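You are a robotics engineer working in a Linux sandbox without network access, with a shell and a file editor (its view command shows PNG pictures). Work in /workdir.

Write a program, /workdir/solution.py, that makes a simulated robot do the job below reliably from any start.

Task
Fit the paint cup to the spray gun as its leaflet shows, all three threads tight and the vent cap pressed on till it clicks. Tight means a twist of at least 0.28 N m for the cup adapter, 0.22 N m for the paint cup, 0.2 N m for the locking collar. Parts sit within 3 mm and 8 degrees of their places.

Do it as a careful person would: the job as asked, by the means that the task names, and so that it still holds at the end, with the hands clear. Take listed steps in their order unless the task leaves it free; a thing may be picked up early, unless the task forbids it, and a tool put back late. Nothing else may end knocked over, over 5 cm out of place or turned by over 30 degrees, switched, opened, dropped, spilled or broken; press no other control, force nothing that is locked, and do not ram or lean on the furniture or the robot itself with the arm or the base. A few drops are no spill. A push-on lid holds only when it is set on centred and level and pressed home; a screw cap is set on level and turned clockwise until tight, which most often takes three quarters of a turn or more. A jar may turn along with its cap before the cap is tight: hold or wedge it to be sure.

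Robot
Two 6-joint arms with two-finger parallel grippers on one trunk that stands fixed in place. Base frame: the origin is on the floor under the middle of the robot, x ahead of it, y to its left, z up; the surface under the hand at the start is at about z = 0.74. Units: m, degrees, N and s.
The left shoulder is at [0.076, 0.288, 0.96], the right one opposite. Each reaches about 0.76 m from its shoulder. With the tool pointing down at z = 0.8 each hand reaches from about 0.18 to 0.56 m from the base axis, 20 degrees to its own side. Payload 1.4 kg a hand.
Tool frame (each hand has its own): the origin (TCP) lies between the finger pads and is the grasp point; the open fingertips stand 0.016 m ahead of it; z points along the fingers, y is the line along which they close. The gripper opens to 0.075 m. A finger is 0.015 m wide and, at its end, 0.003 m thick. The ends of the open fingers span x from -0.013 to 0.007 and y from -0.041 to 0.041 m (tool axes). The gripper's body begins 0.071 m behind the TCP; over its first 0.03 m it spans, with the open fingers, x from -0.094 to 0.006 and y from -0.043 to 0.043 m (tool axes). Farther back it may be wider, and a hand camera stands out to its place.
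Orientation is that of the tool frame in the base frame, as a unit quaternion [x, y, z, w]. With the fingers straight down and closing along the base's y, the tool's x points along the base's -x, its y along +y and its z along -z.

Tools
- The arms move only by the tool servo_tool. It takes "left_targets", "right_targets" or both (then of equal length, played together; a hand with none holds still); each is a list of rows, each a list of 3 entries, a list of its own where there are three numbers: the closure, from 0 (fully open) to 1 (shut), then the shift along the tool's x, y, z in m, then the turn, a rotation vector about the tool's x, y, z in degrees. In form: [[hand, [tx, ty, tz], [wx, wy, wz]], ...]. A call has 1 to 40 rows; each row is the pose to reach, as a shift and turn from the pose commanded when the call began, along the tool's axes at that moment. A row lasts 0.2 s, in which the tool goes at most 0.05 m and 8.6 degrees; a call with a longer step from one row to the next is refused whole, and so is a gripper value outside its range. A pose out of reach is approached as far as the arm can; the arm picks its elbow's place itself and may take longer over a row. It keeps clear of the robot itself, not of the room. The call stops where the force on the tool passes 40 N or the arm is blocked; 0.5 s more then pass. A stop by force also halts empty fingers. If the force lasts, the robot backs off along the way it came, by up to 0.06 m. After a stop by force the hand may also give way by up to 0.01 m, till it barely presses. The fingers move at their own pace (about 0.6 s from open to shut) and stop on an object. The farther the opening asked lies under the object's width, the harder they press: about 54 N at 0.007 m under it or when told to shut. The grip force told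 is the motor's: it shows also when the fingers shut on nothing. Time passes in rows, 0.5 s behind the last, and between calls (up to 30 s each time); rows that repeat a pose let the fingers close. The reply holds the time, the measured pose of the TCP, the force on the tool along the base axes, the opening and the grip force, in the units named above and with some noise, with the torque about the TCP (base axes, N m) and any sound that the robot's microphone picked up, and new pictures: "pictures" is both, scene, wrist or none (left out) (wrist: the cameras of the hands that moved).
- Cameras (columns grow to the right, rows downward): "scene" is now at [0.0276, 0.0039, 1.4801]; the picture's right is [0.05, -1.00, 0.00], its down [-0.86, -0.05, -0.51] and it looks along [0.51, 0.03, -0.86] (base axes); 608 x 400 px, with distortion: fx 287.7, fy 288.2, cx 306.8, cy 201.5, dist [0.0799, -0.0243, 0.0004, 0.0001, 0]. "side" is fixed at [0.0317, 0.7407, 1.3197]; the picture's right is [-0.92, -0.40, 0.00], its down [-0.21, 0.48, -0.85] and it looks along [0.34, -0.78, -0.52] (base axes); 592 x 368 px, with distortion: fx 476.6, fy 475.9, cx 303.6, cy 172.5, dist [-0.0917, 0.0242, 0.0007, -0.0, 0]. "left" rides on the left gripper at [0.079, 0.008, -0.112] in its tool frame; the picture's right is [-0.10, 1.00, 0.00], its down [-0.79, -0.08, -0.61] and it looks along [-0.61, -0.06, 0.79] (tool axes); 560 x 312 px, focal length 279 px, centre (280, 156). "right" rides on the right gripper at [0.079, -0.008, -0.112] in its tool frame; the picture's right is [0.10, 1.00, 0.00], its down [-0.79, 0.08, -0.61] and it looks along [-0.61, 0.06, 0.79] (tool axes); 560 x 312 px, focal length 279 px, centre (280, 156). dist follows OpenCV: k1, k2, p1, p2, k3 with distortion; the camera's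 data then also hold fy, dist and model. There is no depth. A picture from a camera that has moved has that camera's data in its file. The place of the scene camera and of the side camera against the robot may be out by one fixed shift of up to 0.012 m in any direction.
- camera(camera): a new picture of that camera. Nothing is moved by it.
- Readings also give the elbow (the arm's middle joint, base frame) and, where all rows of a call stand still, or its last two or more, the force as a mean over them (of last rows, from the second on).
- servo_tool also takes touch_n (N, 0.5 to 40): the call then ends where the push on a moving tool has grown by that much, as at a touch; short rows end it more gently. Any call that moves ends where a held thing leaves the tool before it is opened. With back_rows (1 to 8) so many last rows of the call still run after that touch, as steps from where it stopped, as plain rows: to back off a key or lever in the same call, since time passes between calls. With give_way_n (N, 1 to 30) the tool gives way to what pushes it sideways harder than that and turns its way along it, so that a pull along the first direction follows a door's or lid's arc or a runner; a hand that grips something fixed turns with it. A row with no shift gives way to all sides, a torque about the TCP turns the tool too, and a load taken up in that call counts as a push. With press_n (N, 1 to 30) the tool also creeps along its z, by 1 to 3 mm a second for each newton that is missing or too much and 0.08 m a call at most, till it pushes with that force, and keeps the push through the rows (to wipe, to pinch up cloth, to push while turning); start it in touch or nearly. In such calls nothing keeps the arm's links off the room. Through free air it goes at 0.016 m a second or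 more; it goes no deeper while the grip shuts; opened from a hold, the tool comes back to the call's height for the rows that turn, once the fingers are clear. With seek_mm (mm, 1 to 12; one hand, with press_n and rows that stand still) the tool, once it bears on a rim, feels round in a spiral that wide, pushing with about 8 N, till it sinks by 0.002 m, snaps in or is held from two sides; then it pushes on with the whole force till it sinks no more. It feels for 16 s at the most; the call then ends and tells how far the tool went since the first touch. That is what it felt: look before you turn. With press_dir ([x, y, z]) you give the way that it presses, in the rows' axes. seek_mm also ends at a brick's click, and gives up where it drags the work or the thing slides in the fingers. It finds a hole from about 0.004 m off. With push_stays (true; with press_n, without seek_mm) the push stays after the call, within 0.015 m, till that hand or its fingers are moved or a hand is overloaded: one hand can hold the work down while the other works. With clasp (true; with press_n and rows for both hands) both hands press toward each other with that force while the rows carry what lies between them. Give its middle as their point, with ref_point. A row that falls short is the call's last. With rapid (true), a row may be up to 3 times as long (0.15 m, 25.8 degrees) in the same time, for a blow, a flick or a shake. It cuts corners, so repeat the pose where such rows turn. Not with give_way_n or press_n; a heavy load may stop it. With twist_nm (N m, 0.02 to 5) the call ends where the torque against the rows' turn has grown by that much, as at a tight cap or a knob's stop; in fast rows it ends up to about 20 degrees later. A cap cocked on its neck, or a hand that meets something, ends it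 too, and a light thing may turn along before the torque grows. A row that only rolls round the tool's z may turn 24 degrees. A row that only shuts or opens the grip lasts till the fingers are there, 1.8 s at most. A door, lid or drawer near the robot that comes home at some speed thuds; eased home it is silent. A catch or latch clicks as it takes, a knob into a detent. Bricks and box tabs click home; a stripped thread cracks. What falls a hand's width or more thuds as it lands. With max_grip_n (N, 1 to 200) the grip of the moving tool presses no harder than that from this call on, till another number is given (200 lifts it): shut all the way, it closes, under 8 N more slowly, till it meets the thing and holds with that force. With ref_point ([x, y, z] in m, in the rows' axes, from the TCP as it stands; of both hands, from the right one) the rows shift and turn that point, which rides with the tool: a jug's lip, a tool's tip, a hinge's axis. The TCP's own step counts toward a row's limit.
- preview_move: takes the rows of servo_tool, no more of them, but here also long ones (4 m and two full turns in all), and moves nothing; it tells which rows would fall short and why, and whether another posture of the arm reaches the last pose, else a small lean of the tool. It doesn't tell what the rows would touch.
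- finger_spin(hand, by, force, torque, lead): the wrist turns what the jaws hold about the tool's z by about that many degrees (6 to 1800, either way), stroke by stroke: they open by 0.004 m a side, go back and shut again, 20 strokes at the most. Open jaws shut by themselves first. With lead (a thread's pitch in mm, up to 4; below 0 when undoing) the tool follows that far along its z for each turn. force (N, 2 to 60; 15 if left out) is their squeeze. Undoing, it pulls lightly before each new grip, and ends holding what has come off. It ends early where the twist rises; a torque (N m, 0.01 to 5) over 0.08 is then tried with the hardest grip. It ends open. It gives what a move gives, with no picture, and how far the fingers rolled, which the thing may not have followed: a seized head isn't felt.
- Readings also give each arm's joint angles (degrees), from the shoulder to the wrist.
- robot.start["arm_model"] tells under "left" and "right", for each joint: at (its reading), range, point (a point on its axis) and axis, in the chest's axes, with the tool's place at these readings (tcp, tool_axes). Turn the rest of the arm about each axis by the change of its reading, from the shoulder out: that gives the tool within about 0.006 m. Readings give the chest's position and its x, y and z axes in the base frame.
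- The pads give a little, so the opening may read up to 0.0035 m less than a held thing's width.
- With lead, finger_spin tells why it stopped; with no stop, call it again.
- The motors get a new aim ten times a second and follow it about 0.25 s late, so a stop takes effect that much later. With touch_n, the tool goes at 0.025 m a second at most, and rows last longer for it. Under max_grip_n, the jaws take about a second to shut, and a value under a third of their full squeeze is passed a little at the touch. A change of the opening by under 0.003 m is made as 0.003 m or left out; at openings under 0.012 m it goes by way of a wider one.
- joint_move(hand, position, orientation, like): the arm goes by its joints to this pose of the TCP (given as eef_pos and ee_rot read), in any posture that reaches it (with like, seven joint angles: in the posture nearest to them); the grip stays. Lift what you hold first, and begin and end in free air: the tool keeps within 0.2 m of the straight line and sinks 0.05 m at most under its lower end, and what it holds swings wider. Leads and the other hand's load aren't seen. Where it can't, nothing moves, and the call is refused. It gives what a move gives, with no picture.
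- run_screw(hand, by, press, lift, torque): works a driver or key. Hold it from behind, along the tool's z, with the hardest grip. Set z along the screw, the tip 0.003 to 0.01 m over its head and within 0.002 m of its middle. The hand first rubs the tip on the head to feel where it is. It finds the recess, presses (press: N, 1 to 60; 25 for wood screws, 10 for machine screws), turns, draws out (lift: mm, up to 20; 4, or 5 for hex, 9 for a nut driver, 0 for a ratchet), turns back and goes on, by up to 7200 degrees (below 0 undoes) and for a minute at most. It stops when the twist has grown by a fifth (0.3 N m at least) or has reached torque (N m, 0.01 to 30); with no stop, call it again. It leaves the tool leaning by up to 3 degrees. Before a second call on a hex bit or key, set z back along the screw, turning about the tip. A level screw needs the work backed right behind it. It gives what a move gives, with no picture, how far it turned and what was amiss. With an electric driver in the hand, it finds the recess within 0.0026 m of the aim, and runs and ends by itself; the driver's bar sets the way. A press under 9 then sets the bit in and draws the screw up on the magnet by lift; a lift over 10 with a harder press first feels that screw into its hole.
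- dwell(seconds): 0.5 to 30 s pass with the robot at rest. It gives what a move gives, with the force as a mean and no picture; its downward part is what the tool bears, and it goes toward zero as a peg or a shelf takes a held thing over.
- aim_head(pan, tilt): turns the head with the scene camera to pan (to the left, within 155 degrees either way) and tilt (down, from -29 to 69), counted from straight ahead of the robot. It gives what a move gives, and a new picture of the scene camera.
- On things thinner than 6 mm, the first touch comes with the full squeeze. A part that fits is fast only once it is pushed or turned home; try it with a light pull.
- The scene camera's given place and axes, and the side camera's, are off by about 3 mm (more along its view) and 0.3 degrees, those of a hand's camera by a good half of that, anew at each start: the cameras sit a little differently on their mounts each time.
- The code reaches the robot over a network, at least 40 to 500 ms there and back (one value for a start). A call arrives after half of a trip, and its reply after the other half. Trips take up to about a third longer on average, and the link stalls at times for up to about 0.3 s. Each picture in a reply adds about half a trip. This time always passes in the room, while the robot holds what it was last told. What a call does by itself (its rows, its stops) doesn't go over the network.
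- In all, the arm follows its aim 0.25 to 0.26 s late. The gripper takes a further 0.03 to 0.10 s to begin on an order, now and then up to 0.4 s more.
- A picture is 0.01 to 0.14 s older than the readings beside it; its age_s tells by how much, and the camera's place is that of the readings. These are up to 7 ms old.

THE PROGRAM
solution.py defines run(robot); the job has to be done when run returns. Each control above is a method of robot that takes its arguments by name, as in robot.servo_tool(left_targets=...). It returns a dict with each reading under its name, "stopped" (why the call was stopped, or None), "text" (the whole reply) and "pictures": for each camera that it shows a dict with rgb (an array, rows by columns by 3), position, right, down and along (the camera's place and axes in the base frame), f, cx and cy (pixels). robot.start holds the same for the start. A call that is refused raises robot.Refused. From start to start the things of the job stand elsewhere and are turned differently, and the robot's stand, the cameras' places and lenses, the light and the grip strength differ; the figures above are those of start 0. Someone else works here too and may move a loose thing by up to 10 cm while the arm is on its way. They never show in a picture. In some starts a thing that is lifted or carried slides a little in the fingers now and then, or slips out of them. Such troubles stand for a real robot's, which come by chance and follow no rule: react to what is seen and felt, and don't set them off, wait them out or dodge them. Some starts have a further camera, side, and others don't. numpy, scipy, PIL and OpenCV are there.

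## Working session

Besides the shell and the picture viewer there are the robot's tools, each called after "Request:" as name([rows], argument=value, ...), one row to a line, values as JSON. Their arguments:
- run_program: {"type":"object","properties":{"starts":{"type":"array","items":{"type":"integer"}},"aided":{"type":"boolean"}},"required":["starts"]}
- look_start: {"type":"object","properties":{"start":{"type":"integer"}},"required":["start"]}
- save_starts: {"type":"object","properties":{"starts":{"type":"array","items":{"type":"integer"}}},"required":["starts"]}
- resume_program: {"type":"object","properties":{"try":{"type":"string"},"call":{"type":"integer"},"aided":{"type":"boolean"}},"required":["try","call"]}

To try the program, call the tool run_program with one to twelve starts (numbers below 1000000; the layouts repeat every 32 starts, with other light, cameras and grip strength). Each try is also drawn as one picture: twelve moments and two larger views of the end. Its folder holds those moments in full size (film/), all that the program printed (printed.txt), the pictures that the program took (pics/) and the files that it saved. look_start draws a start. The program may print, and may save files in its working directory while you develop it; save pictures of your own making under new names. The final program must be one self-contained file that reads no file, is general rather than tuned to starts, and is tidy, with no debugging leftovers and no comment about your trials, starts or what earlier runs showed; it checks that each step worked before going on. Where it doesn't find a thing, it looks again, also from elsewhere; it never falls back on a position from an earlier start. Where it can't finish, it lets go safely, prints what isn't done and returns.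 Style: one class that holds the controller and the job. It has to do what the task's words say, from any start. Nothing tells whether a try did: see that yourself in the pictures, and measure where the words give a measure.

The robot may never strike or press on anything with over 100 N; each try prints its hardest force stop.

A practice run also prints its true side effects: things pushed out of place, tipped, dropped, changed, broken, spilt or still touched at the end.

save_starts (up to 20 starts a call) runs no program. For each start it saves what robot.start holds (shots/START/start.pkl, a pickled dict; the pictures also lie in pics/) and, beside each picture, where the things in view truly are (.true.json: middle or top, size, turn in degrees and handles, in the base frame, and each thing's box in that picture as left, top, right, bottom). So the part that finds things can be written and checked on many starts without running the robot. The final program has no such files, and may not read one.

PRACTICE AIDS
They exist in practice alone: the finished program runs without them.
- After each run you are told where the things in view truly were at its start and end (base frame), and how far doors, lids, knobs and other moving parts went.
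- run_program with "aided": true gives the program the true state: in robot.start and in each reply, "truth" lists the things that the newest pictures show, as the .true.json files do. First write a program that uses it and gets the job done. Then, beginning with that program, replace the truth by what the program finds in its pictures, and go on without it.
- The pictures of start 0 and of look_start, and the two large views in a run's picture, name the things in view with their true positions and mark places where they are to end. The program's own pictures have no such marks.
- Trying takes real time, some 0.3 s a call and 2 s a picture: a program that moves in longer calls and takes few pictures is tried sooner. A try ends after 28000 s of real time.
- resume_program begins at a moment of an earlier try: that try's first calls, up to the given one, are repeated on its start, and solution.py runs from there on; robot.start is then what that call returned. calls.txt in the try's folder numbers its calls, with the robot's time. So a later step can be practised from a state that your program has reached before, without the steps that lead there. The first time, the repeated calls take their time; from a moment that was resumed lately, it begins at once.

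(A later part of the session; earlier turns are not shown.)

```bash
cd /workdir && sed -n 1520,1990p solution.py
```

```text
        return Record(name=name, hand=list(SIDE)[arm], pitch=grips.pitch[row], level=grips.level[row],
                      radius=grips.radius[row], first=bearings[first], arc=arcs[arm, row, first])

    # ------------------------------------------------------------ picking up and setting down

    def sight(self, hand, things, others, views, lean):
        """Place bodies anew in a hand's own picture, unless they are hidden in that; earlier views help to tell
        how far away they are. Returns whether they are still there."""
        own, before = self.look(hand), middle(things[-1])
        edges = [seen_outline(thing, own, others) for thing in things]
        if sum(len(edge.points) for edge in edges) < 0.2 * sum(edge.whole for edge in edges):
            return True
        score = search(things, [own], 0.01, others)
        own.slack, seen = 0.0002, group(things, 0.004, lean)
        seen.first_pivot = before
        for view in views:
            view.slack = 0.002
        fit([seen], [own, *views], (4, 3, 2, 2, 1.5), others, np.outer([0] + [1] * len(views), before - seen.pivot))
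        return score > 0.27

    def grasp(self, grip, views):
        """Pinch a loose part."""
        hand, thing, way = grip.hand, self.loose[grip.name], grip.way[0]
        opening = min(OPEN, 2 * grip.radius + grip.play)
        place = pinch_place(self.grounded(thing), grip.axes, way.level)
        self.park(OTHER[hand])
        self.closure[hand] = 1 - opening / OPEN
        self.travel(hand, place + self.way_out(hand, place, grip.axes, opening), grip.axes)
        planned = thing.axis
        if not self.sight(hand, [thing], self.obstacles(but=grip.name), views, 2):
            raise Setback(f"the {grip.name} is no longer where it was")
        axes = rot(swing(planned, thing.axis)) @ grip.axes
        tips = pinch_place(self.grounded(thing), axes, way.level) + hand_balls(opening) @ axes.T
        sunk = (HAND_BALLS[:, 3] - np.minimum(box_distance(self.board, tips), tips[:, 2] - self.table)).max()
        self.approach(hand, pinch_place(thing, axes, way.level) + np.clip(sunk, 0, 0.003) * UP, axes)
        self.set_opening(hand, 0, CARRY_GRIP)
        if abs(self.width(hand) - 2 * grip.radius + 0.001) > 0.004:
            self.set_opening(hand, opening)
            raise Setback(f"the fingers missed the {grip.name}")
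        grip.thing = in_tool(self.loose.pop(grip.name), *self.pose(hand))
        grip.thing.origin[1], grip.thing.axis = 0, unit(grip.thing.axis * [1, 0, 1])
        self.held[hand] = grip

    def check_grip(self, hand, watching=()):
        """Measure whether the held part has slid or turned, in its own hand's view, which is returned,
        and in any views that watch it."""
        own, (place, axes), others = self.look(hand), self.pose(hand), self.obstacles()

        def tried(start, drop, degrees):
            thing = body(start.shape, start.origin - drop * UP, start.axis)
            displace([thing], 0, rot(np.radians(degrees) * axes[:, 1]), place + axes @ PINCH)
            thing.score = search([thing], [own], 0.007, others) - 3 * drop - 0.008 * abs(degrees)
            if watching:
                thing.score += best_shift([([thing], view, 1) for view in watching], 0.009, [thing, *others])[1]
            return thing

        thing = self.in_hand(hand)
        for changes in ([(drop, 0) for drop in np.arange(0, 0.6 * thing.shape.high, 0.007)],
                        [(0, degrees) for degrees in range(-32, 33, 8)]):
            thing = max((tried(thing, *change) for change in changes), key=lambda one: one.score)
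        self.held[hand].thing = in_tool(thing, place, axes)
        return own

    def require_firm_hold(self, hand):
        self.check_grip(hand)
        grip = self.held[hand]
        if abs((PINCH - grip.thing.origin) @ grip.thing.axis - grip.way.level[0]) > 0.012:
            raise Setback(f"the {grip.name} has slid in the fingers")

    def carry(self, hand, goal, costs):
        """Bring the held part to a pose, with the hand at the cheapest bearing that it can get to."""
        thing, way = self.held[hand].thing, self.held[hand].way[0]
        for i in np.argsort(costs)[:min(6, np.isfinite(costs).sum())]:
            axes = poses_round(goal, BEARINGS[i], way.pitch, way.level)[1]
            axes = rot(swing(axes @ thing.axis, goal.axis)) @ axes
            place = goal.origin - axes @ thing.origin
            if self.slack(hand, self.solve(hand, place, axes)) > 1:
                with suppress(NoWay):
                    return self.travel(hand, place, axes)
        raise NoWay(f"the {self.held[hand].name} cannot be carried there")

    def lower(self, hand, down, height, centre=None):
        """Lower the held part from about this height until it stops following, on a line through a centre."""
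        beyond = 0.0
        for _ in range(24):
            before, drop = self.in_hand(hand).origin, float(np.clip(height / 2, 0.003, 0.01))
            aside = np.zeros(3) if centre is None else centre - before - ((centre - before) @ down) * down
            self.slide(hand, drop * down + 0.6 * aside * (np.linalg.norm(aside) > 0.0005), step=0.002)
            sunk = (self.in_hand(hand).origin - before) @ down
            height, beyond = height - sunk, max(0.0, beyond + drop - sunk)
            if beyond > 0.009 or (beyond > 0.004 and self.reply[hand + "_ft_force"] @ down < -3):
                break

    def set_down(self, hand):
        """Set the held part on the board: where that was planned, or else wherever it is easiest."""
        grip, arm = self.held[hand], list(SIDE).index(hand)
        options = [(self.grip_costs(grip.way, goal, PICK_PLAY, self.obstacles())[arm, 0], goal)
                   for goal in ([grip.goal] if grip.goal else self.resting_places(grip.name))]
        grip.goal = None
        self.park(OTHER[hand])
        for costs, goal in sorted(options, key=lambda one: one[0].min() - 3 * one[1].axis[2]):
            with suppress(NoWay):
                self.carry(hand, body(goal.shape, goal.origin + 0.025 * UP, goal.axis), costs)
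                break
        else:
            raise NoWay(f"the {grip.name} cannot be set down")
        own = self.check_grip(hand)
        thing = self.in_hand(hand)
        fit([group([thing], 0.001, 5)], [own], (3, 2, 2, 1.5))
        grip.thing = in_tool(thing, *self.pose(hand))
        self.slide(hand, goal.origin + 0.015 * UP - thing.origin, swing(thing.axis, goal.axis), thing.origin, 0.005)
        self.lower(hand, -UP, 0.012)
        self.let_go(hand, grip.radius)
        self.withdraw(hand)

    def drag_out(self, name, views):
        """Hook the shut fingers into an open part that no grip gets at, and drag it to where one does."""
        thing, others, plan = self.loose[name], self.obstacles(but=name), self.plan_drag(name)
        self.park(OTHER[plan.hand])
        self.closure[plan.hand] = 1.0
        self.travel(plan.hand, plan.place + 0.025 * UP, plan.axes)
        before = thing.origin
        if not self.sight(plan.hand, [thing], others, views, 2):
            raise Setback(f"the {name} is no longer where it was")
        self.approach(plan.hand, plan.place + thing.origin - before, plan.axes)
        self.slide(plan.hand, plan.shift, step=0.006)
        thing.origin = thing.origin + plan.shift - 0.008 * unit(plan.shift)
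        self.slide(plan.hand, -0.006 * unit(plan.shift))
        self.slide(plan.hand, 0.03 * UP, step=0.008)

    def fetch(self, name, onto_gun=True):
        """Find a part and lift it, moving and regripping it first where the hand could not fit it as it lies."""
        for _ in range(5):
            views = self.locate(name)
            for other in set(self.gone(views)) - {name}:
                with suppress(Setback):
                    self.locate(other)
            try:
                grip = self.plan_grip(name, onto_gun)
            except NoWay:
                self.drag_out(name, views)
                continue
            self.grasp(grip, views)
            self.slide(grip.hand, 0.006 * UP, step=0.003)
            self.withdraw(grip.hand)
            self.require_firm_hold(grip.hand)
            if grip.goal is None:
                return grip.hand
            self.set_down(grip.hand)
            if not onto_gun:
                return None
        raise Setback(f"the {name} could not be gripped the right way up")

    def clear_the_way(self):
        """Move now the parts that would be hard to get at once the cup stands on the gun."""
        for name in [name for name in list(PARTS)[4:] if name in self.loose]:
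            now, later = (self.grip_costs(PARTS[name].grips, self.grounded(self.loose[name]), PICK_PLAY, things).min()
                          for things in (self.obstacles(but=name), self.obstacles_at(name)))
            if later > now + 3:
                try:
                    self.empty_hands()
                    self.fetch(name, onto_gun=False)
                except Setback as setback:
                    self.recover(setback)

    # ------------------------------------------------------------ setting a part on the gun

    def offset(self, name, thing):
        """Where a body's foot is from a part's seat: sideways, and how high; and by how many degrees it leans."""
        seat = self.seat(name)
        off = thing.origin - seat.origin
        return off - (off @ seat.axis) * seat.axis, off @ seat.axis, degrees_between(thing.axis, seat.axis)

    def headroom(self, name):
        """The height over its seat at which a part clears everything on the gun."""
        inlet = self.stack[0]
        return max((top.origin - inlet.origin) @ inlet.axis + top.shape.high for top in self.stack) - PARTS[name].seat

    def bring(self, name, hand):
        """Carry the held part to just over the gun, with the hand on its own side."""
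        way, hover = self.held[hand].way, self.headroom(name) + 0.01
        hinges = poses_round(self.seat(name), BEARINGS, way.pitch[0], way.level[0])[1][:, :, 1]
        costs = self.seating_costs(name, way)[list(SIDE).index(hand), 0] - hinges @ pointing(-45 * SIDE[hand], 0)[:, 1]
        try:
            self.carry(hand, self.seat(name, hover + 0.35 * PARTS[name].shape.high), costs)
        except NoWay:
            self.carry(hand, self.seat(name, hover), costs)
        self.require_firm_hold(hand)
        side, height, _ = self.offset(name, self.in_hand(hand))
        self.slide(hand, (hover - height) * UP - side, step=0.005)

    def watch(self, name, hand):
        """Measure the held part against the gun: in its own hand's camera, and from two sides in the other's."""
        watching = self.look_round([OTHER[hand]], self.in_hand(hand).origin, 0.19, 12)
        if len(watching) < (2 if self.held[hand].way.pitch[0] < 0 else 1):
            raise Setback(f"the {name} cannot be watched in this grip")
        for view in watching:
            view.eye = view.eye - best_shift([(self.stack, view, 1)], 0.008, [self.in_hand(hand), *self.stack])[0]
        own, thing = self.check_grip(hand, watching), self.in_hand(hand)
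        groups = line_up(thing, self.stack, own, watching, 0.009)
        self.held[hand].thing = in_tool(thing, *self.pose(hand))
        return self.offset(name, thing)

    def steer(self, name, hand, rise):
        """Move the held part, upright, to a height over its seat."""
        thing, goal = self.in_hand(hand), self.seat(name, rise)
        turn, shift = swing(thing.axis, goal.axis), goal.origin - thing.origin
        step = max(0.001, np.linalg.norm(shift) / 6)
        if self.slide(hand, shift, turn * (np.linalg.norm(turn) > 0.008), thing.origin, step) == TOO_FAR:
            raise NoWay(f"the {name} cannot be held upright over the gun in this grip")
        return self.offset(name, self.in_hand(hand))

    def hover(self, name, hand):
        """Bring the held part to just over the mouth of its mate."""
        entry, height = PARTS[name].entry, self.offset(name, self.in_hand(hand))[1]
        self.steer(name, hand, max(entry + 0.005, min(height, self.headroom(name) + 0.003)))
        for _ in range(2):
            side, height, _ = self.steer(name, hand, entry + 0.002)
            if np.linalg.norm(side) < 0.0006 and height < entry + 0.0035:
                break

    def dab(self, name, hand, level, count):
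        """Dab the held part on what it meets at this height, lifting and aiming anew, until it slips past."""
        up = self.stack[0].axis
        side, height, _ = self.offset(name, self.in_hand(hand))
        self.slide(hand, -(height - level + 0.005) * up - 0.5 * side, step=0.001)
        for left in range(count - 1, -1, -1):
            side, height, _ = self.offset(name, self.in_hand(hand))
            if height > level - 0.002 and (self.read_pose(hand)[0] - self.aim[hand][0]) @ up < 0.003:
                self.slide(hand, -0.003 * up, step=0.001)
                side, height, _ = self.offset(name, self.in_hand(hand))
            if height < level - 0.002:
                return True
            place, axes = self.aim[hand]
            rises = (0.005, 0.009, 0.009, 0.006, 0.004, 0.002, 0.001, 0.0) if left else (0.005, 0.01)
            self.play(hand, [(place - 0.5 * side + rise * up, axes) for rise in rises])
        return False

    def set_on(self, name, hand):
        """Line the held part up with its mate, let it slip in as far as it goes, and let go."""
        kit, lowered = PARTS[name], 0
        for _ in range(14):
            side, height, lean = self.watch(name, hand)
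            inside = height < kit.entry - 0.0015 and np.linalg.norm(side) < 0.004
            if inside and (height < kit.proud + 0.003 or lowered > 3):
                self.let_go(hand, self.held[hand].radius)
                return self.withdraw(hand)
            if inside:
                self.steer(name, hand, height)
                if lowered > 1 and not self.dab(name, hand, height, 4):
                    lowered += 0.5
                    continue
            elif np.linalg.norm(side) > 0.007 or lean > 6:
                self.slide(hand, max(0.0, self.headroom(name) + 0.008 - height) * UP, step=0.005)
                self.steer(name, hand, self.headroom(name) + 0.008)
                continue
            else:
                self.hover(name, hand)
                if not self.dab(name, hand, kit.entry, 10):
                    continue
            self.lower(hand, -self.stack[0].axis, self.offset(name, self.in_hand(hand))[1], self.stack[0].origin)
            self.relax(hand)
            lowered += 1
        raise Setback(f"the {name} does not slip onto its mate")

    def inspect(self, name, hand):
        """Measure how a part sits on the gun, and return the views; none if it is not there."""
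        kit, under = PARTS[name], self.seat(name, PARTS[name].proud)
        if name in self.loose and np.linalg.norm(self.offset(name, self.loose[name])[0]) > 0.06:
            return []
        views = self.look_round([hand, OTHER[hand]], under.origin + 0.7 * kit.shape.high * UP, 0.19, 20)
        if not views:
            raise NoWay("neither hand can look at the gun")
        search(self.stack, views, 0.008, [under])
        tried = [self.seat(name, rise) for rise in np.arange(0, self.headroom(name) + 0.004, 0.004)]
        thing = max(tried, key=lambda thing: search([thing], views, 0.003, self.stack))
        groups = [group(self.stack, 0.002, 0.7), group([thing], 0.002, 4)]
        groups[0].first_axis = UP
        fit(groups, views, (3, 2, 2, 1.5, 1.5))
        thing.score = rating(thing, views, self.stack)
        if thing.score < (LIKELY if self.is_in(name, thing) else SURE):
            tipped = find_part(kit.shape, [middle(self.seat(name, kit.entry))], views, None, self.stack)
            thing = tipped if tipped and tipped.score > thing.score else thing
        if thing.score < LIKELY:
            return []
        self.loose[name] = thing
        return views

    def is_in(self, name, thing):
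        """Whether a part has slipped onto its mate as far as it goes without being screwed or pressed."""
        side, rise, lean = self.offset(name, thing)
        return rise < PARTS[name].proud + 0.002 and np.linalg.norm(side) < 0.004 and lean < 20

    # ------------------------------------------------------------ screwing and pressing

    def twist(self, hand, count=1):
        """The torque about the gun's axis with which the gripped part resists a clockwise turn."""
        inlet, torques = self.stack[0], []
        for reading in range(count):
            if reading:
                self.call("dwell", seconds=0.5)
            lever = self.pose(hand)[0] - inlet.origin
            torques.append((self.reply[hand + "_torque"] + np.cross(lever, self.reply[hand + "_ft_force"])) @ inlet.axis)
        return np.mean(torques)

    def swivel(self, hand, degrees, **options):
        """Turn a hand about the gun's axis, anticlockwise."""
        inlet = self.stack[0]
        return self.slide(hand, np.zeros(3), np.radians(degrees) * inlet.axis, inlet.origin, **options)

    def room_to_turn(self, plan):
        (u, v), hinge = across(self.stack[0].axis), self.pose(plan.hand)[1][:, 1]
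        return (np.degrees(np.arctan2(-hinge @ u, hinge @ v)) - plan.first + plan.arc + 60) % 360 - 60

    def draw_near(self, name, hand, pose_at, views):
        """Come up to a part on the gun, checking where it is from close by; `pose_at` gives the tool's pose for it."""
        self.park(OTHER[hand])
        place, axes = pose_at()
        self.travel(hand, place + self.way_out(hand, place, axes, OPEN * (1 - self.closure[hand])), axes)
        if not self.sight(hand, [*self.stack, self.loose[name]], [], views, 0.3):
            raise Setback("the gun is no longer where it was")
        self.approach(hand, *pose_at())

    def take_hold(self, plan, force, rise):
        """Turn the open hand back to its first bearing and grip the part there."""
        self.swivel(plan.hand, plan.arc - self.room_to_turn(plan))
        self.settle(plan.hand, *poses_round(self.seat(plan.name, rise), plan.first, plan.pitch, plan.level), 0.0015)
        self.set_opening(plan.hand, 0, force)
        if abs(self.width(plan.hand) - 2 * plan.radius + 0.001) > 0.004:
            self.let_go(plan.hand, plan.radius)
            raise Setback(f"the {plan.name} is not where it should be on the gun")

    def screw(self, plan, rise, views):
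        """Run a part down its thread with a light grip, then tighten it in small steps with a firm one."""
        kit, hand, turned, idle, held = PARTS[plan.name], plan.hand, 0.0, [0.05], 0
        if plan.arc < 20:
            raise NoWay(f"neither hand can turn the {plan.name}")
        self.closure[hand] = 1 - min(1, (2 * plan.radius + RELEASE_PLAY) / OPEN)
        self.draw_near(plan.name, hand, lambda: poses_round(self.seat(plan.name, rise), plan.first - plan.arc / 2,
                                                            plan.pitch, plan.level), views)
        for _ in range(6 + int(360 * (kit.turns + 1) / plan.arc)):
            if not held:
                self.take_hold(plan, SPIN_GRIP, max(0.0, rise - kit.proud * turned / (360 * kit.turns)))
                self.slide(hand, -0.003 * self.stack[0].axis)
                room = self.room_to_turn(plan)
                snug = self.swivel(hand, -room, twist_nm=0.1)
                turned += room - self.room_to_turn(plan)
                idle += [] if snug else [self.twist(hand)]
                self.let_go(hand, plan.radius)
                if not snug and turned < 360 * kit.turns + 30:
                    continue
            twist = self.tighten(plan, AMPLE * kit.twist, np.clip(np.median(idle), 0.03, 0.1))
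            held = held + 1 if twist > kit.twist else 0
            if twist >= AMPLE * kit.twist or held > 1:
                return self.withdraw(hand)
        raise Setback(f"the {plan.name} turns without getting tight")

    def tighten(self, plan, wanted, friction):
        """Turn a part on until it resists with the wanted twist or the stroke ends; returns the twist it bore."""
        hand, twists = plan.hand, [0.0] * 5
        self.take_hold(plan, FULL_GRIP if plan.radius < 0.02 else FIRM_GRIP, 0.0)
        while twists[-1] < wanted and self.room_to_turn(plan) > max(3, plan.arc - 70):
            self.swivel(hand, -float(np.clip((0.35 - twists[-1]) / 0.06, 1.5, 4)))
            twist = self.twist(hand) - friction
            twists.append(self.twist(hand, 4 if twist > wanted - 0.05 else 2) - friction if twist > 0.15 else twist)
        self.let_go(hand, plan.radius)
        return twists[-1] if twists[-1] >= wanted else sorted(twists)[-5]

    def press_home(self, name, hand, views):
        """Push a part down with the shut fingertips, harder and harder until it clicks."""
        def top():
            return self.seat(name, PARTS[name].shape.high).origin

        rise = self.offset(name, self.loose[name])[1]
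        frames = pointing(*combinations(np.arange(-100, 101, 10), np.arange(10, 70, 2.5)))
        q = self.solve(hand, top() + 0.02 * UP - frames @ PUSHING_TIP, frames)
        cost = -frames[:, 2, 2] ** 2 + 0.1 * shortfall(self.slack(hand, q), 15)
        axes = frames[np.argmin(cost + 9 * ((self.slack(hand, q) < 6) | (self.clearance(hand, q, 0) < 0.005)))]
        self.closure[hand] = 1.0
        self.draw_near(name, hand, lambda: (top() + (rise + 0.002) * UP - axes @ PUSHING_TIP, axes), views)
        place = top() - axes @ PUSHING_TIP
        for force in range(3, 31, 3):
            stopped = self.lean_on(hand, place, axes, np.outer([force - 2, force - 1, force, force], -UP), PUSHING_TIP)
            if stopped or (self.clicked and force >= 15):
                break
        if not stopped:
            self.lean_on(hand, place, axes, np.outer(np.arange(force, -1, -3), -UP), PUSHING_TIP)
        self.slide(hand, 0.03 * UP, step=0.008)

    # ------------------------------------------------------------ the steps

    def recover(self, setback):
        """After a setback, leave both hands empty and in free air."""
        print(f"Setback: {setback}.")
        with suppress(Setback):
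            self.empty_hands()
        for hand in SIDE:
            with suppress(Setback):
                if self.clearance(hand, self.joints(hand), self.width(hand)) < 0.012:
                    self.withdraw(hand)

    def empty_hands(self):
        """Let go of a held part on the gun if it is in its mate, and otherwise set it down on the board."""
        for hand, grip in [(hand, grip) for hand, grip in self.held.items() if grip]:
            side, height, _ = self.offset(grip.name, self.in_hand(hand))
            if np.linalg.norm(side) < 0.004 and height < PARTS[grip.name].entry - 0.0015:
                self.let_go(hand, grip.radius)
                continue
            if np.linalg.norm(side) < 0.05:
                self.slide(hand, max(0.0, self.headroom(grip.name) + 0.015 - height) * UP, step=0.005)
            self.set_down(hand)

    def fit_part(self, name):
        """Take a part from wherever it is to its seat, and make it fast there."""
        kit, plan = PARTS[name], self.plan_turning(name)
        begun, fast, self.clicked, self.shunned = False, not (kit.twist or kit.clicks), False, []
        for _ in range(14):
            if self.reply["clock"] > PATIENCE:
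                break
            try:
                self.last_grip = None
                self.empty_hands()
                views = self.inspect(name, plan.hand) if begun else []
                if not views:
                    begun = True
                    hand = self.fetch(name)
                    self.bring(name, hand)
                    self.set_on(name, hand)
                    continue
                rise, fast = self.offset(name, self.loose[name])[1], fast or (kit.clicks and self.clicked)
                if not self.is_in(name, self.loose[name]):
                    grip = self.plan_grip(name, onto_gun=True)
                    self.grasp(grip, views)
                    if not grip.goal:
                        self.set_on(name, grip.hand)
                elif fast and rise < 0.002:
                    del self.loose[name]
                    return self.stack.append(self.seat(name))
                elif kit.twist:
                    self.screw(plan, max(rise, 0.0), views)
                    fast = True
                else:
                    self.press_home(name, plan.hand, views)
            except Setback as setback:
                self.shunned += [self.last_grip] if self.last_grip else []
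                self.recover(setback)
        raise Setback(f"the {name} could not be fitted")

    def run(self):
        to_do = list(PARTS)
        try:
            self.take_stock(self.survey())
            self.clear_the_way()
            while to_do:
                self.fit_part(to_do[0])
                print(f"The {to_do.pop(0)} is fitted.")
        except Setback as setback:
            self.recover(setback)
            print(f"Not done: {', '.join(to_do)}.")
        for hand in SIDE:
            with suppress(Setback):
                self.park(hand)


def run(robot):
    SprayGunJob(robot).run()
```

```bash
cd /workdir && cat devj.py | head -120; cat full.py; cat lg.sh sm.sh; grep -n -i "setback" runs/027_start*/log.txt | cut -c1-220
```

```text
from job import *
import pickle, os, json, copy, time, traceback
from PIL import Image
np.set_printoptions(precision=1,suppress=True,linewidth=200)
def truth_body(name,t,axis=UP):
    sh=PARTS[name].shape; return body(sh,np.array(t['centre'])-sh.middle*np.array(axis),axis)
def leaflet_block(t):
    x,y,z=t['centre']; ax=about(2,np.radians(t['yaw']+90)); foot=np.array([x,y,0.74])-ax@[0.0965,0,0]
    return box((0,-0.21,0),(0.05,0.21,0.3),foot,ax@about(1,np.radians(27)))
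def draw(view,things,nudge=0,size=240,others=(),half=None,at=None):
    t=things[0]; at=middle(t) if at is None else at; c=project(view,at+nudge); half=(half or t.shape.reach*1.15)*view.focal/max(0.05,(at-view.eye)@view.axes[:,2])*(1+0.25*np.linalg.norm((c-view.centre)/view.focal)); s=size/2/half
    M=np.array([[-s,0,size/2+s*c[0]],[0,-s,size/2+s*c[1]]]) if view.camera in SIDE else np.array([[s,0,size/2-s*c[0]],[0,s,size/2-s*c[1]]])
    im=cv2.warpAffine(view.rgb,M,(size,size),flags=cv2.INTER_CUBIC); im=(255*(im/255.)**0.7).astype(np.uint8)
    for t in things:
        e=seen_outline(t,view,[o for o in list(things)+list(others) if o is not t]); uv=(project(view,t.origin+e.points+nudge))@M[:,:2].T+M[:,2]
        for p,r in zip(uv,e.rim): cv2.circle(im,(int(round(p[0]*8)),int(round(p[1]*8))),5,(255,0,255) if r else (0,255,255),-1,8,3)
    return im
def sheet(ims,n=6,name='/workdir/tmp/m.png'):
    ims=list(ims)
    if not ims: return
    while len(ims)%n: ims.append(ims[0]*0)
    Image.fromarray(np.vstack([np.hstack(ims[i:i+n]) for i in range(0,len(ims),n)])).save(name)
SHAPES={'boss':BOSS,'spigot':SPIGOT,**{k:v.shape for k,v in PARTS.items()}}
class P(pickle.Pickler):
    def persistent_id(s,o):
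        if isinstance(o,Record):
            for k,v in SHAPES.items():
                if o is v: return k
class U(pickle.Unpickler):
    def persistent_load(s,k): return SHAPES[k]
def dump(o,f):
    with open(f,'wb') as g: P(g).dump(o)
def undump(f):
    with open(f,'rb') as g: return U(g).load()
def revive(v):
    if isinstance(v.rgb,bytes): v.rgb=cv2.imdecode(np.frombuffer(v.rgb,np.uint8),1)
    v.image=cv2.GaussianBlur(v.rgb.astype(np.float32),(0,0),0.6); v.maps={}; return v
def short(k): return k.split()[-1]
NOISE=('left_','right_','clock','chest','head','left joints allow','right joints allow','hardest press','stops so far')
class Enough(Exception): pass
class Dev(SprayGunJob):
    cap,most,setbacks=2900,6,0
    def __init__(s,robot):
        super().__init__(robot); s.T={}; s.n=0; s.ims=[]; s.views=[]; s.calls=[]; s.f=open('log.txt','w'); s.truth(); s.name=None; s.t0=time.time()
    def truth(s):
        for t in s.reply.get('truth',[]): s.T[t['name']]={**t,'n':s.n}
    def say(s,*a): print(f"[{s.n} {s.reply['clock']:.0f}]",*a,file=s.f,flush=True)
    def call(s,c,**k):
        r=super().call(c,**k); s.n+=1; s.truth(); s.calls.append((c,k,{a:b for a,b in r.items() if a not in('pictures','truth')},dict(s.aim)))
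        t=[l for l in r['text'].split('\n') if l.strip() and not l.startswith(NOISE)]
        if t: s.say('   >',' | '.join(t)[:400])
        if r['clock']>s.cap or s.setbacks>s.most: raise Enough()
        return r
    def preview(s,rows):
        t=super().preview(rows); s.n+=1; s.calls.append(('preview',rows,dict(s.calls[-1][2] if s.calls else {}),dict(s.aim)))
        if 'short by' in t: s.say('   PREVIEW',' | '.join(l for l in t.split('\n') if l.strip() and not l.startswith(NOISE))[:300])
        return t
    def view(s,c,p):
        v=super().view(c,p); v.eye0=v.eye; v.n=s.n; w=copy.copy(v); w.stack=[copy.copy(t) for t in s.stack]; w.held={h:t and s.in_hand(h) for h,t in s.held.items()}; del w.image,w.maps; w.T=dict(s.T); w.name=s.name
        w.rgb=cv2.imencode('.png',v.rgb)[1].tobytes(); w.loose={k:body(t.shape,t.origin,t.axis) for k,t in s.loose.items()}; s.views.append(w); return v
    def pic(s,im,text):
        cv2.putText(im,text,(2,12),0,0.42,(255,255,0)); s.ims.append(im)
    def off(s,name,t):
        if name not in s.T or 'spray gun' not in s.T: return ''
        return f"vs truth {((middle(t)-s.stack[0].origin)-(np.array(s.T[name]['centre'])-s.T['spray gun']['centre']-[0,0.017,0.046]))*1000} tilt {s.T[name]['tilt']} age {s.n-s.T[name]['n']}"
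    def note(s,what,*a):
        if what=='inlet': s.say(what,a[0].origin*1000,'sup %.2f'%a[1],a[2],{h:np.degrees(e[:6]) for h,e in s.errors.items()})
        elif what=='spot':
            name,t,vs,near=a
            if t is None: return s.say('spot',short(name),'NONE',len(vs))
            s.say('close' if near else 'spot',short(name),'%.2f'%t.score,(middle(t)-s.stack[0].origin)*1000,'tilt %.0f'%degrees_between(t.axis,UP),s.off(name,t))
            if near:
                for v in vs: s.pic(draw(v,[t],size=200,half=t.shape.reach*1.4),f'{s.n} close {t.score:.2f}')
        elif what=='gone':
            if a[1]<0.4: s.say(what,short(a[0]),'%.2f'%a[1])
        elif what=='later':
            if a[2]>a[1]+0.5 or a[2]>3: s.say(what,short(a[0]),'%.1f %.1f'%a[1:])
        elif what=='plan':
            G,c,pc=a; name,h,w,ax,g=G.name,G.hand,G.way[0],G.axes,G.goal; s.say(what,short(name),h,'r %.0f pitch %d level %.1f contact %.1f play %.0f cost %.1f/%.1f'%(w.radius*1000,w.pitch,w.level*1000,w.contact*1000,G.play*1000,pc,c),'z',ax[:,2]*100,'' if g is None else f'GOAL {(middle(g)-s.stack[0].origin)*1000} {g.axis*100}')
        elif what=='sight':
            sc,g,vs=a; s.say(what,'%.2f sup %.2f'%(sc,g.support),'moved',(g.pivot-g.first_pivot)*1000,'own',(g.pivot-vs[0].eye)*1000); s.pic(draw(vs[0],g.things[::-1],size=200,half=g.things[-1].shape.reach*1.4),f'{s.n} sight {sc:.2f}')
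        elif what=='grip':
            h,t,own,w=a; o=s.in_hand(h); d=(middle(t)-middle(o))*1000; s.gripnote=f"own {t.score:.2f} {degrees_between(t.axis,o.axis):.0f} {np.linalg.norm(d):.1f}"
            if not w:
                s.say('grip',s.gripnote,s.off(s.held[h].name,t))
                if np.linalg.norm(d)>4 or degrees_between(t.axis,o.axis)>4: s.pic(draw(own,[t],size=200,half=t.shape.reach*1.4),f'{s.n} grip {t.score:.2f}')
        elif what=='line':
            name,gs,vs,h=a; t=gs[1].things[0]; side,ht,lean=s.offset(name,t)
            s.say(what,short(name),s.gripnote,'sup %.2f %.2f'%(gs[0].support,gs[1].support),'at',(side+ht*UP)*1000,'lean %.1f'%lean,'gun',np.degrees(s.stack[0].axis[:2]),s.off(name,t))
            for v in vs: s.pic(draw(v,gs[1].things+s.stack,size=200,at=gs[1].things[0].origin,half=max(0.025,gs[1].things[0].shape.reach*1.2)),f'{s.n} {short(name)}')
        elif what=='inspect':
            name,t,vs=a; sc=t.score; side,ht,lean=s.offset(name,t)
            s.say(what,short(name),'%.2f'%sc,'at',(side+ht*UP)*1000,'lean %.1f'%lean,'gun',np.degrees(s.stack[0].axis[:2]),s.off(name,t))
            for v in vs: s.pic(draw(v,[t]+s.stack,size=200,half=max(0.025,t.shape.reach*1.3)),f'{s.n} insp {sc:.2f}')
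        elif what=='turning': p=a[0]; s.say(what,p.hand,'pitch',p.pitch,'level %.1f'%(p.level*1000),'arc',p.arc)
        else: s.say(what,*a); s.setbacks+=what=='SETBACK'
    def show(s,h,tag=''):
        p,R=s.read_pose(h); r=s.reply; x=''
        if s.held[h]: x=(s.in_hand(h).origin-s.seat(s.held[h].name).origin)*1000
        s.say(tag,'part',x,'tcp',s.pose(h)[0]*1000,'lag',(p-s.aim[h][0])*1000,'F',r[h+'_ft_force'],'T',r[h+'_torque'],'w',r[h+'_grip_width'],r[h+'_finger_force'])
    def fit_part(s,name):
        s.name=name; s.checkpoint(); s.say('====',name,'real %.0f'%(time.time()-s.t0)); return super().fit_part(name)
    def checkpoint(s,**extra):
        dump(({k:v for k,v in vars(s).items() if k not in('robot','reply','ims','views','calls','f','t0')},extra),f'cp{s.n}.pkl')
    def restore(s,f):
        d,extra=undump(f); vars(s).update(d); return extra
    def close(s):
        dump(s.views,'views.pkl'); pickle.dump(s.calls,open('calls.pkl','wb'))
        for i in range(0,len(s.ims),35): sheet(s.ims[i:i+35],7,f'sheet{i//35}.png')
    def go(s,f=None):
        try: (f or s.run)()
        except Enough: s.say('CAPPED'); print('capped')
        except BaseException: s.say('CRASH',traceback.format_exc()); raise
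        finally: s.say('END real %.0f'%(time.time()-s.t0)); s.close()
from devj import *
def run(robot):
    Dev(robot).go()
#!/bin/bash
# compact log: lg.sh run [from] [to] [width]
awk -v a=${2:-0} -v b=${3:-99999} '{n=substr($1,2)+0; if(n>=a&&n<=b) print}' runs/$1/log.txt | sed -E 's/ tcp \[[^]]*\]//; s/ +/ /g; s/\[ /[/g; s/, / /g; s/; the commanded pose is now the measured one//; s/ age 0//; s/ part lag/ lag/' | cut -c1-${4:-190}
#!/bin/bash
# summary of a run without the small steps
./lg.sh $1 ${2:-0} ${3:-9999} 220 | grep -v "hover\|sink\|shut\|torque grew" | awk '{ if ($3=="dab") { printf "d"; nl=1 } else if ($3=="turn") { printf " t%s:%s", $4,$6; nl=1 } else if ($3=="snug") { printf " snug%s:%s", substr($4,1,1),$6; nl=1 } else if ($3=="tight") { printf " T%s:%s", $4,$6; nl=1 } else if ($3=="press") { printf " p%s", $4; nl=1 } else { if (nl) print ""; nl=0; print substr($0,1,'${4:-150}') } }'; echo
runs/027_start268/log.txt:170:[616 1013] SETBACK the cup liner is no longer where it was
runs/027_start273/log.txt:314:[974 1713] SETBACK the fingers missed the vent cap
runs/027_start273/log.txt:319:[991 1744] SETBACK the fingers missed the vent cap
runs/027_start273/log.txt:324:[1009 1777] SETBACK the fingers missed the vent cap
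runs/027_start273/log.txt:330:[1026 1808] SETBACK the fingers missed the vent cap
runs/027_start293/log.txt:222:[738 1078] SETBACK the cup liner slipped out of the fingers
runs/027_start303/log.txt:233:[773 1436] SETBACK the cup lid slipped out of the fingers
runs/027_start311/log.txt:464:[1254 2000] SETBACK the vent cap does not slip onto its mate
runs/027_start311/log.txt:473:[1280 2044] SETBACK the left hand did not get to its place
runs/027_start317/log.txt:34:[135 260] SETBACK the cup adapter is no longer where it was
```

```bash
cd /workdir && ./lg.sh 027_start273 930 1100 230; echo; ./sm.sh 027_start311 1020 1400 200; ls runs/027_start273 runs/027_start311
```

```text
[930 1644] tight 10.8 tw 0.24 lag [2. 0.4 -0.6] F [0.7 0.0 0.7] T [-0.24 -0.04 0.24] w 0.0568 34.0
[932 1646] tight 13.7 tw 0.27 lag [1.7 0.1 -0.8] F [0.7 -1.5 1.3] T [-0.17 -0.01 0.23] w 0.0568 33.3
[936 1651] tight 16.0 tw 0.27 lag [1.8 0.2 -0.8] F [-0.5 -0.2 0.1] T [-0.18 0.01 0.22] w 0.0568 33.5
[938 1653] tight 17.7 tw 0.27 lag [1.7 -0.4 -0.4] F [1.6 -1.6 1.2] T [-0.17 -0.02 0.23] w 0.0568 33.6
[940 1655] tight 19.9 tw 0.27 lag [1.6 -0.3 -0.6] F [0.7 -1.5 0.8] T [-0.22 -0.02 0.21] w 0.0568 33.4
[944 1660] tight 22.3 tw 0.30 lag [1.5 -0.2 -0.6] F [0.1 -0.2 0.0] T [-0.2 0.0 0.24] w 0.0568 33.4
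[948 1664] tight 23.6 tw 0.39 lag [1.2 -0.3 -0.6] F [0.8 -0.7 0.0] T [-0.2 -0.07 0.34] w 0.0568 32.7
[957 1678] inspect collar 0.81 at [0.3 0. -0.1] lean 0.3 gun [0.1 -0.4] vs truth [0.5 -0.5 -0.1] tilt 0
[957 1678] ==== vent cap real 3450
[965 1692] close cap 0.63 [-161.4 -57.8 -113.4] tilt 15 vs truth [-1.4 5.2 2.6] tilt 0
[965 1692] plan cap right r 10 pitch 30 level 10.7 contact 8.0 play 20 cost 0.3/2.1 z [-14.5 30.4 -94.1] 
[968 1703] sight 0.47 sup 0.46 moved [1. -1.4 -1.7] own [-79.8 74.8 -138.4]
[973 1712] shut lag [1.6 13.6 14.6] F [0.1 0.0 4.6] T [0.02 0.0 0.05] w 0.0 26.1
[974 1713] SETBACK the fingers missed the vent cap
[981 1723] close cap 0.86 [-166.9 -35.2 -114.1] tilt 1 vs truth [-0.9 4.8 1.9] tilt 0
[981 1723] plan cap left r 10 pitch 40 level 15.6 contact 4.0 play 20 cost 3.4/6.2 z [31.8 -54.6 -77.5] 
[986 1736] sight 0.52 sup 0.69 moved [-2.1 -2.9 1.7] own [61. -129.2 -84.4]
[990 1743] shut lag [1.2 -1.1 1. ] F [1.3 -0.3 -0.2] T [0.01 0.02 0.03] w 0.0 0.0
[991 1744] SETBACK the fingers missed the vent cap
[1000 1759] close cap 0.82 [-163.3 -44.1 -113.1] tilt 2 vs truth [-1.3 4.9 2.9] tilt 0
[1000 1759] plan cap right r 10 pitch 40 level 15.6 contact 4.0 play 20 cost 2.5/5.4 z [25. 60.7 -75.5] 
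[1003 1768] sight 0.62 sup 0.73 moved [0.6 -2.1 -1.2] own [45.5 131.6 -83.1]
[1008 1776] shut lag [-4.6 2.6 3.4] F [0.4 -0.9 0.8] T [-0.02 0.02 0.02] w 0.0 44.3
[1009 1777] SETBACK the fingers missed the vent cap
[1016 1787] close cap 0.79 [-163. -28.5 -113.3] tilt 1 vs truth [-1. 4.5 2.7] tilt 0
[1016 1787] plan cap left r 10 pitch 40 level 15.6 contact 4.0 play 20 cost 3.7/6.5 z [-41.1 -48.4 -77.3] 
[1020 1800] > the left forearm leant on something up to 16 N
[1021 1800] sight 0.54 sup 0.64 moved [3.2 -3.2 -0.4] own [-92.1 -110.5 -81.7]
[1025 1807] shut lag [1.1 0. 0.7] F [-0.5 -0.6 -0.6] T [0.02 0.0 -0.01] w 0.0 43.2
[1026 1808] SETBACK the fingers missed the vent cap
[1029 1815] > the left forearm leant on something up to 7 N
[1035 1825] close cap 0.83 [-169. -34.8 -113.2] tilt 1 vs truth [2. 1.2 2.8] tilt 0
[1035 1825] plan cap left r 10 pitch 25 level 10.4 contact 8.0 play 20 cost 4.7/6.7 z [-39.2 -13.7 -91. ] 
[1040 1839] sight 0.59 sup 0.67 moved [1.1 -5.3 0.4] own [-111.5 -56.1 -125.6]
[1044 1846] shut lag [1.5 -0.1 0.6] F [-0.1 -0.2 0.8] T [-0.01 0.0 0.02] w 0.0191 22.9
[1047 1849] grip own 0.00 0 0.0 vs truth [4.2 -3.9 4.1] tilt 0
[1050 1856] grip own 0.51 0 2.6 vs truth [2.4 -2.5 0.2] tilt 2
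[1058 1868] line cap own 0.98 0 1.0 sup 0.69 0.68 at [-3.3 1.1 11.9] lean 0.7 gun [0.4 0.2] vs truth [0.7 -0.5 -0.4] tilt 1
[1060 1873] hover part [-0.1 0.3 7. ] lag [-0.5 -0.1 -2.8] F [0.6 -0.6 0.5] T [-0.03 0.0 0.02] w 0.0191 23.2
[1061 1874] dab 9 part [-0.1 0.4 3.4] lag [-0.5 0.1 -2.9] F [0.9 -0.7 0.5] T [0.02 0.03 0.02] w 0.0191 22.8
[1062 1876] sink 1.6 part [0.2 0.7 2. ] lag [-0.3 0.5 -1.3] F [-2.5 2.1 -1.7] T [-0.04 -0.01 -0.01] w 0.0191 22.7
[1063 1877] sink 4.0 part [1.1 -0.2 1.3] lag [0.6 0.1 1.2] F [0.9 -0.2 1.4] T [0.0 -0.02 0.04] w 0.0191 22.5
[1064 1878] sink 6.7 part [0.8 -0.7 1.1] lag [0.8 -0.5 4.1] F [1.0 0.1 3.1] T [0.02 -0.01 -0.02] w 0.0191 22.7
[1072 1891] line cap own 0.83 0 2.6 sup 0.68 0.66 at [0.8 0.9 2. ] lean 1.2 gun [0.4 0.1] vs truth [0.6 -0.8 -0.3] tilt 2
[1083 1909] inspect cap 0.82 at [0.9 0.9 1.6] lean 0.5 gun [0.2 -0.1] vs truth [0.4 -1.3 0.3] tilt 0
[1086 1915] sight 0.55 sup 0.69 moved [1.3 -0.3 1.5] own [77. -99.5 -123.3]
[1089 1919] press 3 [-0.4 -0.2 0.9] lag [3.4 -3.8 14.5] F [-0.6 0.0 3.5] T [-0.02 -0.04 0.04] w 0.0 14.9
[1090 1921] press 6 [-1. 0. 0.1] lag [7.4 -7.3 26.7] F [1.8 -1.8 6.4] T [0.02 0.05 0.0] w 0.0 15.1
[1091 1922] > heard: snap
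[1091 1922] press 9 [-1.2 -0.2 -1.9] lag [11.8 -11.7 37.2] F [0.3 -1.9 8.8] T [0.01 0.06 0.0] w 0.0 15.3
[1092 1924] press 12 [-1.5 0.4 -2.8] lag [16.6 -15.4 48.5] F [-1.6 1.9 10.6] T [0.05 0.07 -0.02] w 0.0 14.7
[1093 1925] press 15 [-3.3 -0.1 -4. ] lag [20. -20.6 58.9] F [-2.1 0.8 11.3] T [0.0 0.03 -0.06] w 0.0 14.7

dd
[1029 1577] line cap own 0.81 0 2.1 sup 0.67 0.45 at [-2.4 -1.2 9.8] lean 1.4 gun [1.1 0.1] vs truth [2.4 0.2 0.5] tilt 179
dddddddddd
[1050 1616] line cap own 0.73 0 0.0 sup 0.68 0.48 at [-0.5 -0.2 9.1] lean 2.3 gun [1.3 0.2] vs truth [3.3 -0. 0.8] tilt 179
dddddddddd
[1071 1656] line cap own 0.68 0 1.7 sup 0.67 0.48 at [-0.9 -1.8 9. ] lean 0.4 gun [1.2 0.1] vs truth [2.8 0.4 -0.3] tilt 178
dddddddddd
[1092 1696] line cap own 0.76 0 0.0 sup 0.69 0.49 at [-0.7 -0.9 11.1] lean 1.4 gun [1.2 0.2] vs truth [3.4 0.6 -0.3] tilt 178
dddddddddd
[1113 1735] line cap own 0.73 0 0.0 sup 0.68 0.48 at [-0.3 -0.3 9.7] lean 0.5 gun [1.2 0.2] vs truth [3.5 1.1 0.3] tilt 178
dddddddddd
[1134 1774] line cap own 0.79 0 0.7 sup 0.58 0.48 at [-0.5 -0.4 10.9] lean 0.7 gun [1. 0.] vs truth [3. 0.7 0.6] tilt 178
dddddddddd
[1155 1814] line cap own 0.76 0 0.0 sup 0.60 0.49 at [-0.7 -1.5 10. ] lean 0.7 gun [0.9 -0. ] vs truth [2.2 -0.4 0.7] tilt 178
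dddddddddd
[1176 1853] line cap own 0.76 0 0.7 sup 0.67 0.48 at [-1.3 -0.5 9.8] lean 1.1 gun [1.1 0.2] vs truth [3.3 1. 0.5] tilt 178
dddddddddd
[1197 1893] line cap own 0.76 0 0.0 sup 0.58 0.49 at [-1.7 -1.3 9.8] lean 1.3 gun [1. 0.1] vs truth [2.5 -0.2 0.5] tilt 179
dddddddddd
[1218 1932] line cap own 0.76 0 0.7 sup 0.70 0.48 at [-0.5 -1.4 10.5] lean 1.7 gun [1.2 0.2] vs truth [2.5 0.2 0.2] tilt 178
dddddddddd
[1240 1972] line cap own 0.68 0 0.0 sup 0.69 0.48 at [-0.6 -0.7 9.1] lean 1.8 gun [1.2 0.1] vs truth [2.9 0.4 -0.3] tilt 180
dddddddddd
[1254 2000] SETBACK the vent cap does not slip onto its mate
[1260 2010] grip own 0.48 0 2.3 vs truth [-2.9 1.5 9.1] tilt 90
[1274 2028] close cap 0.76 [-63.8 -273.7 -101.3] tilt 91 vs truth [-2.8 2.3 2.7] tilt 90
[1274 2028] plan cap left r 10 pitch 50 level 14.2 contact 6.5 play 20 cost 4.6/7.1 z [64.9 1.1 -76. ] 
[1279 2042] sight 0.57 sup 0.66 moved [1. -5.3 -0.9] own [23.3 0.7 -179.5]
[1280 2044] SETBACK the left hand did not get to its place
[1289 2062] close cap 0.70 [-64. -273.8 -101.8] tilt 89 vs truth [-3. 2.2 2.2] tilt 90
[1289 2062] plan cap left r 10 pitch 50 level 14.2 contact 6.5 play 20 cost 5.7/8.1 z [63.2 -0.2 -77.5] 
[1294 2076] sight 0.57 sup 0.72 moved [3.8 -3.6 -0.8] own [24.8 4.1 -181.6]
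[1301 2085] grip own 0.58 0 2.6 vs truth [-0.9 -2.9 -0.8] tilt 89
[1304 2092] grip own 0.54 0 2.3 vs truth [7.1 -3.2 0.9] tilt 1
[1312 2103] line cap own 0.98 0 1.2 sup 0.66 0.70 at [-4.8 5.5 20.3] lean 1.0 gun [1.2 0.2] vs truth [3.2 -0.1 0. ] tilt 0
[1321 2115] line cap own 0.97 0 0.0 sup 0.67 0.69 at [1.9 0.9 17.5] lean 0.4 gun [1.3 0.1] vs truth [3. 0.2 0.2] tilt 1
dddd
[1341 2143] line cap own 0.98 0 0.0 sup 0.66 0.67 at [0.9 -0.6 2. ] lean 2.9 gun [1.7 0. ] vs truth [2.3 -0.6 -0.4] tilt 2
[1352 2157] inspect cap 0.78 at [0.1 -0.3 1.6] lean 0.7 gun [1.1 -0. ] vs truth [1.6 -1.5 0.3] tilt 0
[1355 2162] sight 0.63 sup 0.69 moved [-0.2 2.3 -0.1] own [104.3 -65.6 -131.7]
 p3 p6 p9 p12 p15 p18
[1364 2174] > heard: snap
 p21
[1372 2186] inspect cap 0.80 at [0.5 -0.3 0.5] lean 0.3 gun [1.1 0.1] vs truth [2.9 -0.2 0.2] tilt 0
[1374 2190] END real 4342

runs/027_start273:
calls.pkl
calls.txt
cp1101.pkl
cp111.pkl
cp298.pkl
cp373.pkl
cp56.pkl
cp584.pkl
cp675.pkl
cp733.pkl
cp788.pkl
cp957.pkl
film
film.png
log.txt
pics
printed.txt
sheet0.png
sheet1.png
sheet2.png
sheet3.png
sheet4.png
solution.py
views.pkl

runs/027_start311:
calls.pkl
calls.txt
cp110.pkl
cp1372.pkl
cp372.pkl
cp425.pkl
cp56.pkl
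cp567.pkl
cp623.pkl
cp692.pkl
cp748.pkl
cp920.pkl
film
film.png
log.txt
pics
printed.txt
sheet0.png
sheet1.png
sheet2.png
sheet3.png
sheet4.png
sheet5.png
solution.py
views.pkl
```

```bash
cd /workdir && grep -h "   >" runs/02[4-7]_start*/log.txt | sed -E 's/^\[[0-9 ]+\] +> //; s/[0-9]+(\.[0-9]+)?/N/g' | sort | uniq -c | sort -rn | cut -c1-230 | head -40; echo; grep "leant\|struck\|met " runs/02[4-7]_start*/log.txt | cut -c1-200
```

```text
     85 stopped in row N (left hand): the torque grew by the amount asked; the commanded pose is now the measured one
     31 heard: snap
     16 stopped in row N (right hand): the torque grew by the amount asked; the commanded pose is now the measured one
     10 right hand out of reach, approached as far as the arm can: row N (row N: the arm would meet the other arm; short by N m and N degrees)
     10 left hand out of reach, approached as far as the arm can: row N (row N: the arm would meet the other arm; short by N m and N degrees)
      7 stopped in row N (left hand): the held thing left the tool; the commanded pose is now the measured one
      4 stopped in row N (left hand): the arm was blocked (arm near the other arm); the commanded pose is now the measured one
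      3 heard: thud | stopped in row N (left hand): the held thing left the tool; the commanded pose is now the measured one
      2 the left forearm leant on something, up to N N
      1 stopped in row N (right hand): the held thing left the tool; the commanded pose is now the measured one
      1 stopped in row N (left hand): the arm was blocked (hand on something outside); the commanded pose is now the measured one
      1 heard: thud | stopped in row N (right hand): the held thing left the tool; the commanded pose is now the measured one
      1 heard: thud

runs/027_start273/log.txt:[1020 1800]    > the left forearm leant on something, up to 16 N
runs/027_start273/log.txt:[1029 1815]    > the left forearm leant on something, up to 7 N
```

```bash
cd /workdir && python pv.py 027_start273 960 1045 4 && cat pv.py
```

```text
# pv.py run n1,n2.. name : raw crops with truth centre marks
from devj import *
import sys
def load(run): return undump(f'runs/{run}/views.pkl')
def crop(v,at,half,size=260,things=()):
    v=revive(copy.copy(v)); t=list(things) or [body(BOSS,at+9)]
    return draw(v,t,size=size,at=at,half=half)
if __name__=='__main__':
    vs=load(sys.argv[1]); a,b=int(sys.argv[2]),int(sys.argv[3]); ims=[]
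    for v in vs:
        if a<=v.n<=b:
            v=revive(v); im=np.ascontiguousarray((255*(v.rgb[::-1,::-1]/255.)**0.8).astype(np.uint8)); cv2.putText(im,f'{v.n} {v.camera}',(2,14),0,0.5,(255,255,0)); ims.append(im)
    sheet(ims,int(sys.argv[4]) if len(sys.argv)>4 else 3)
```

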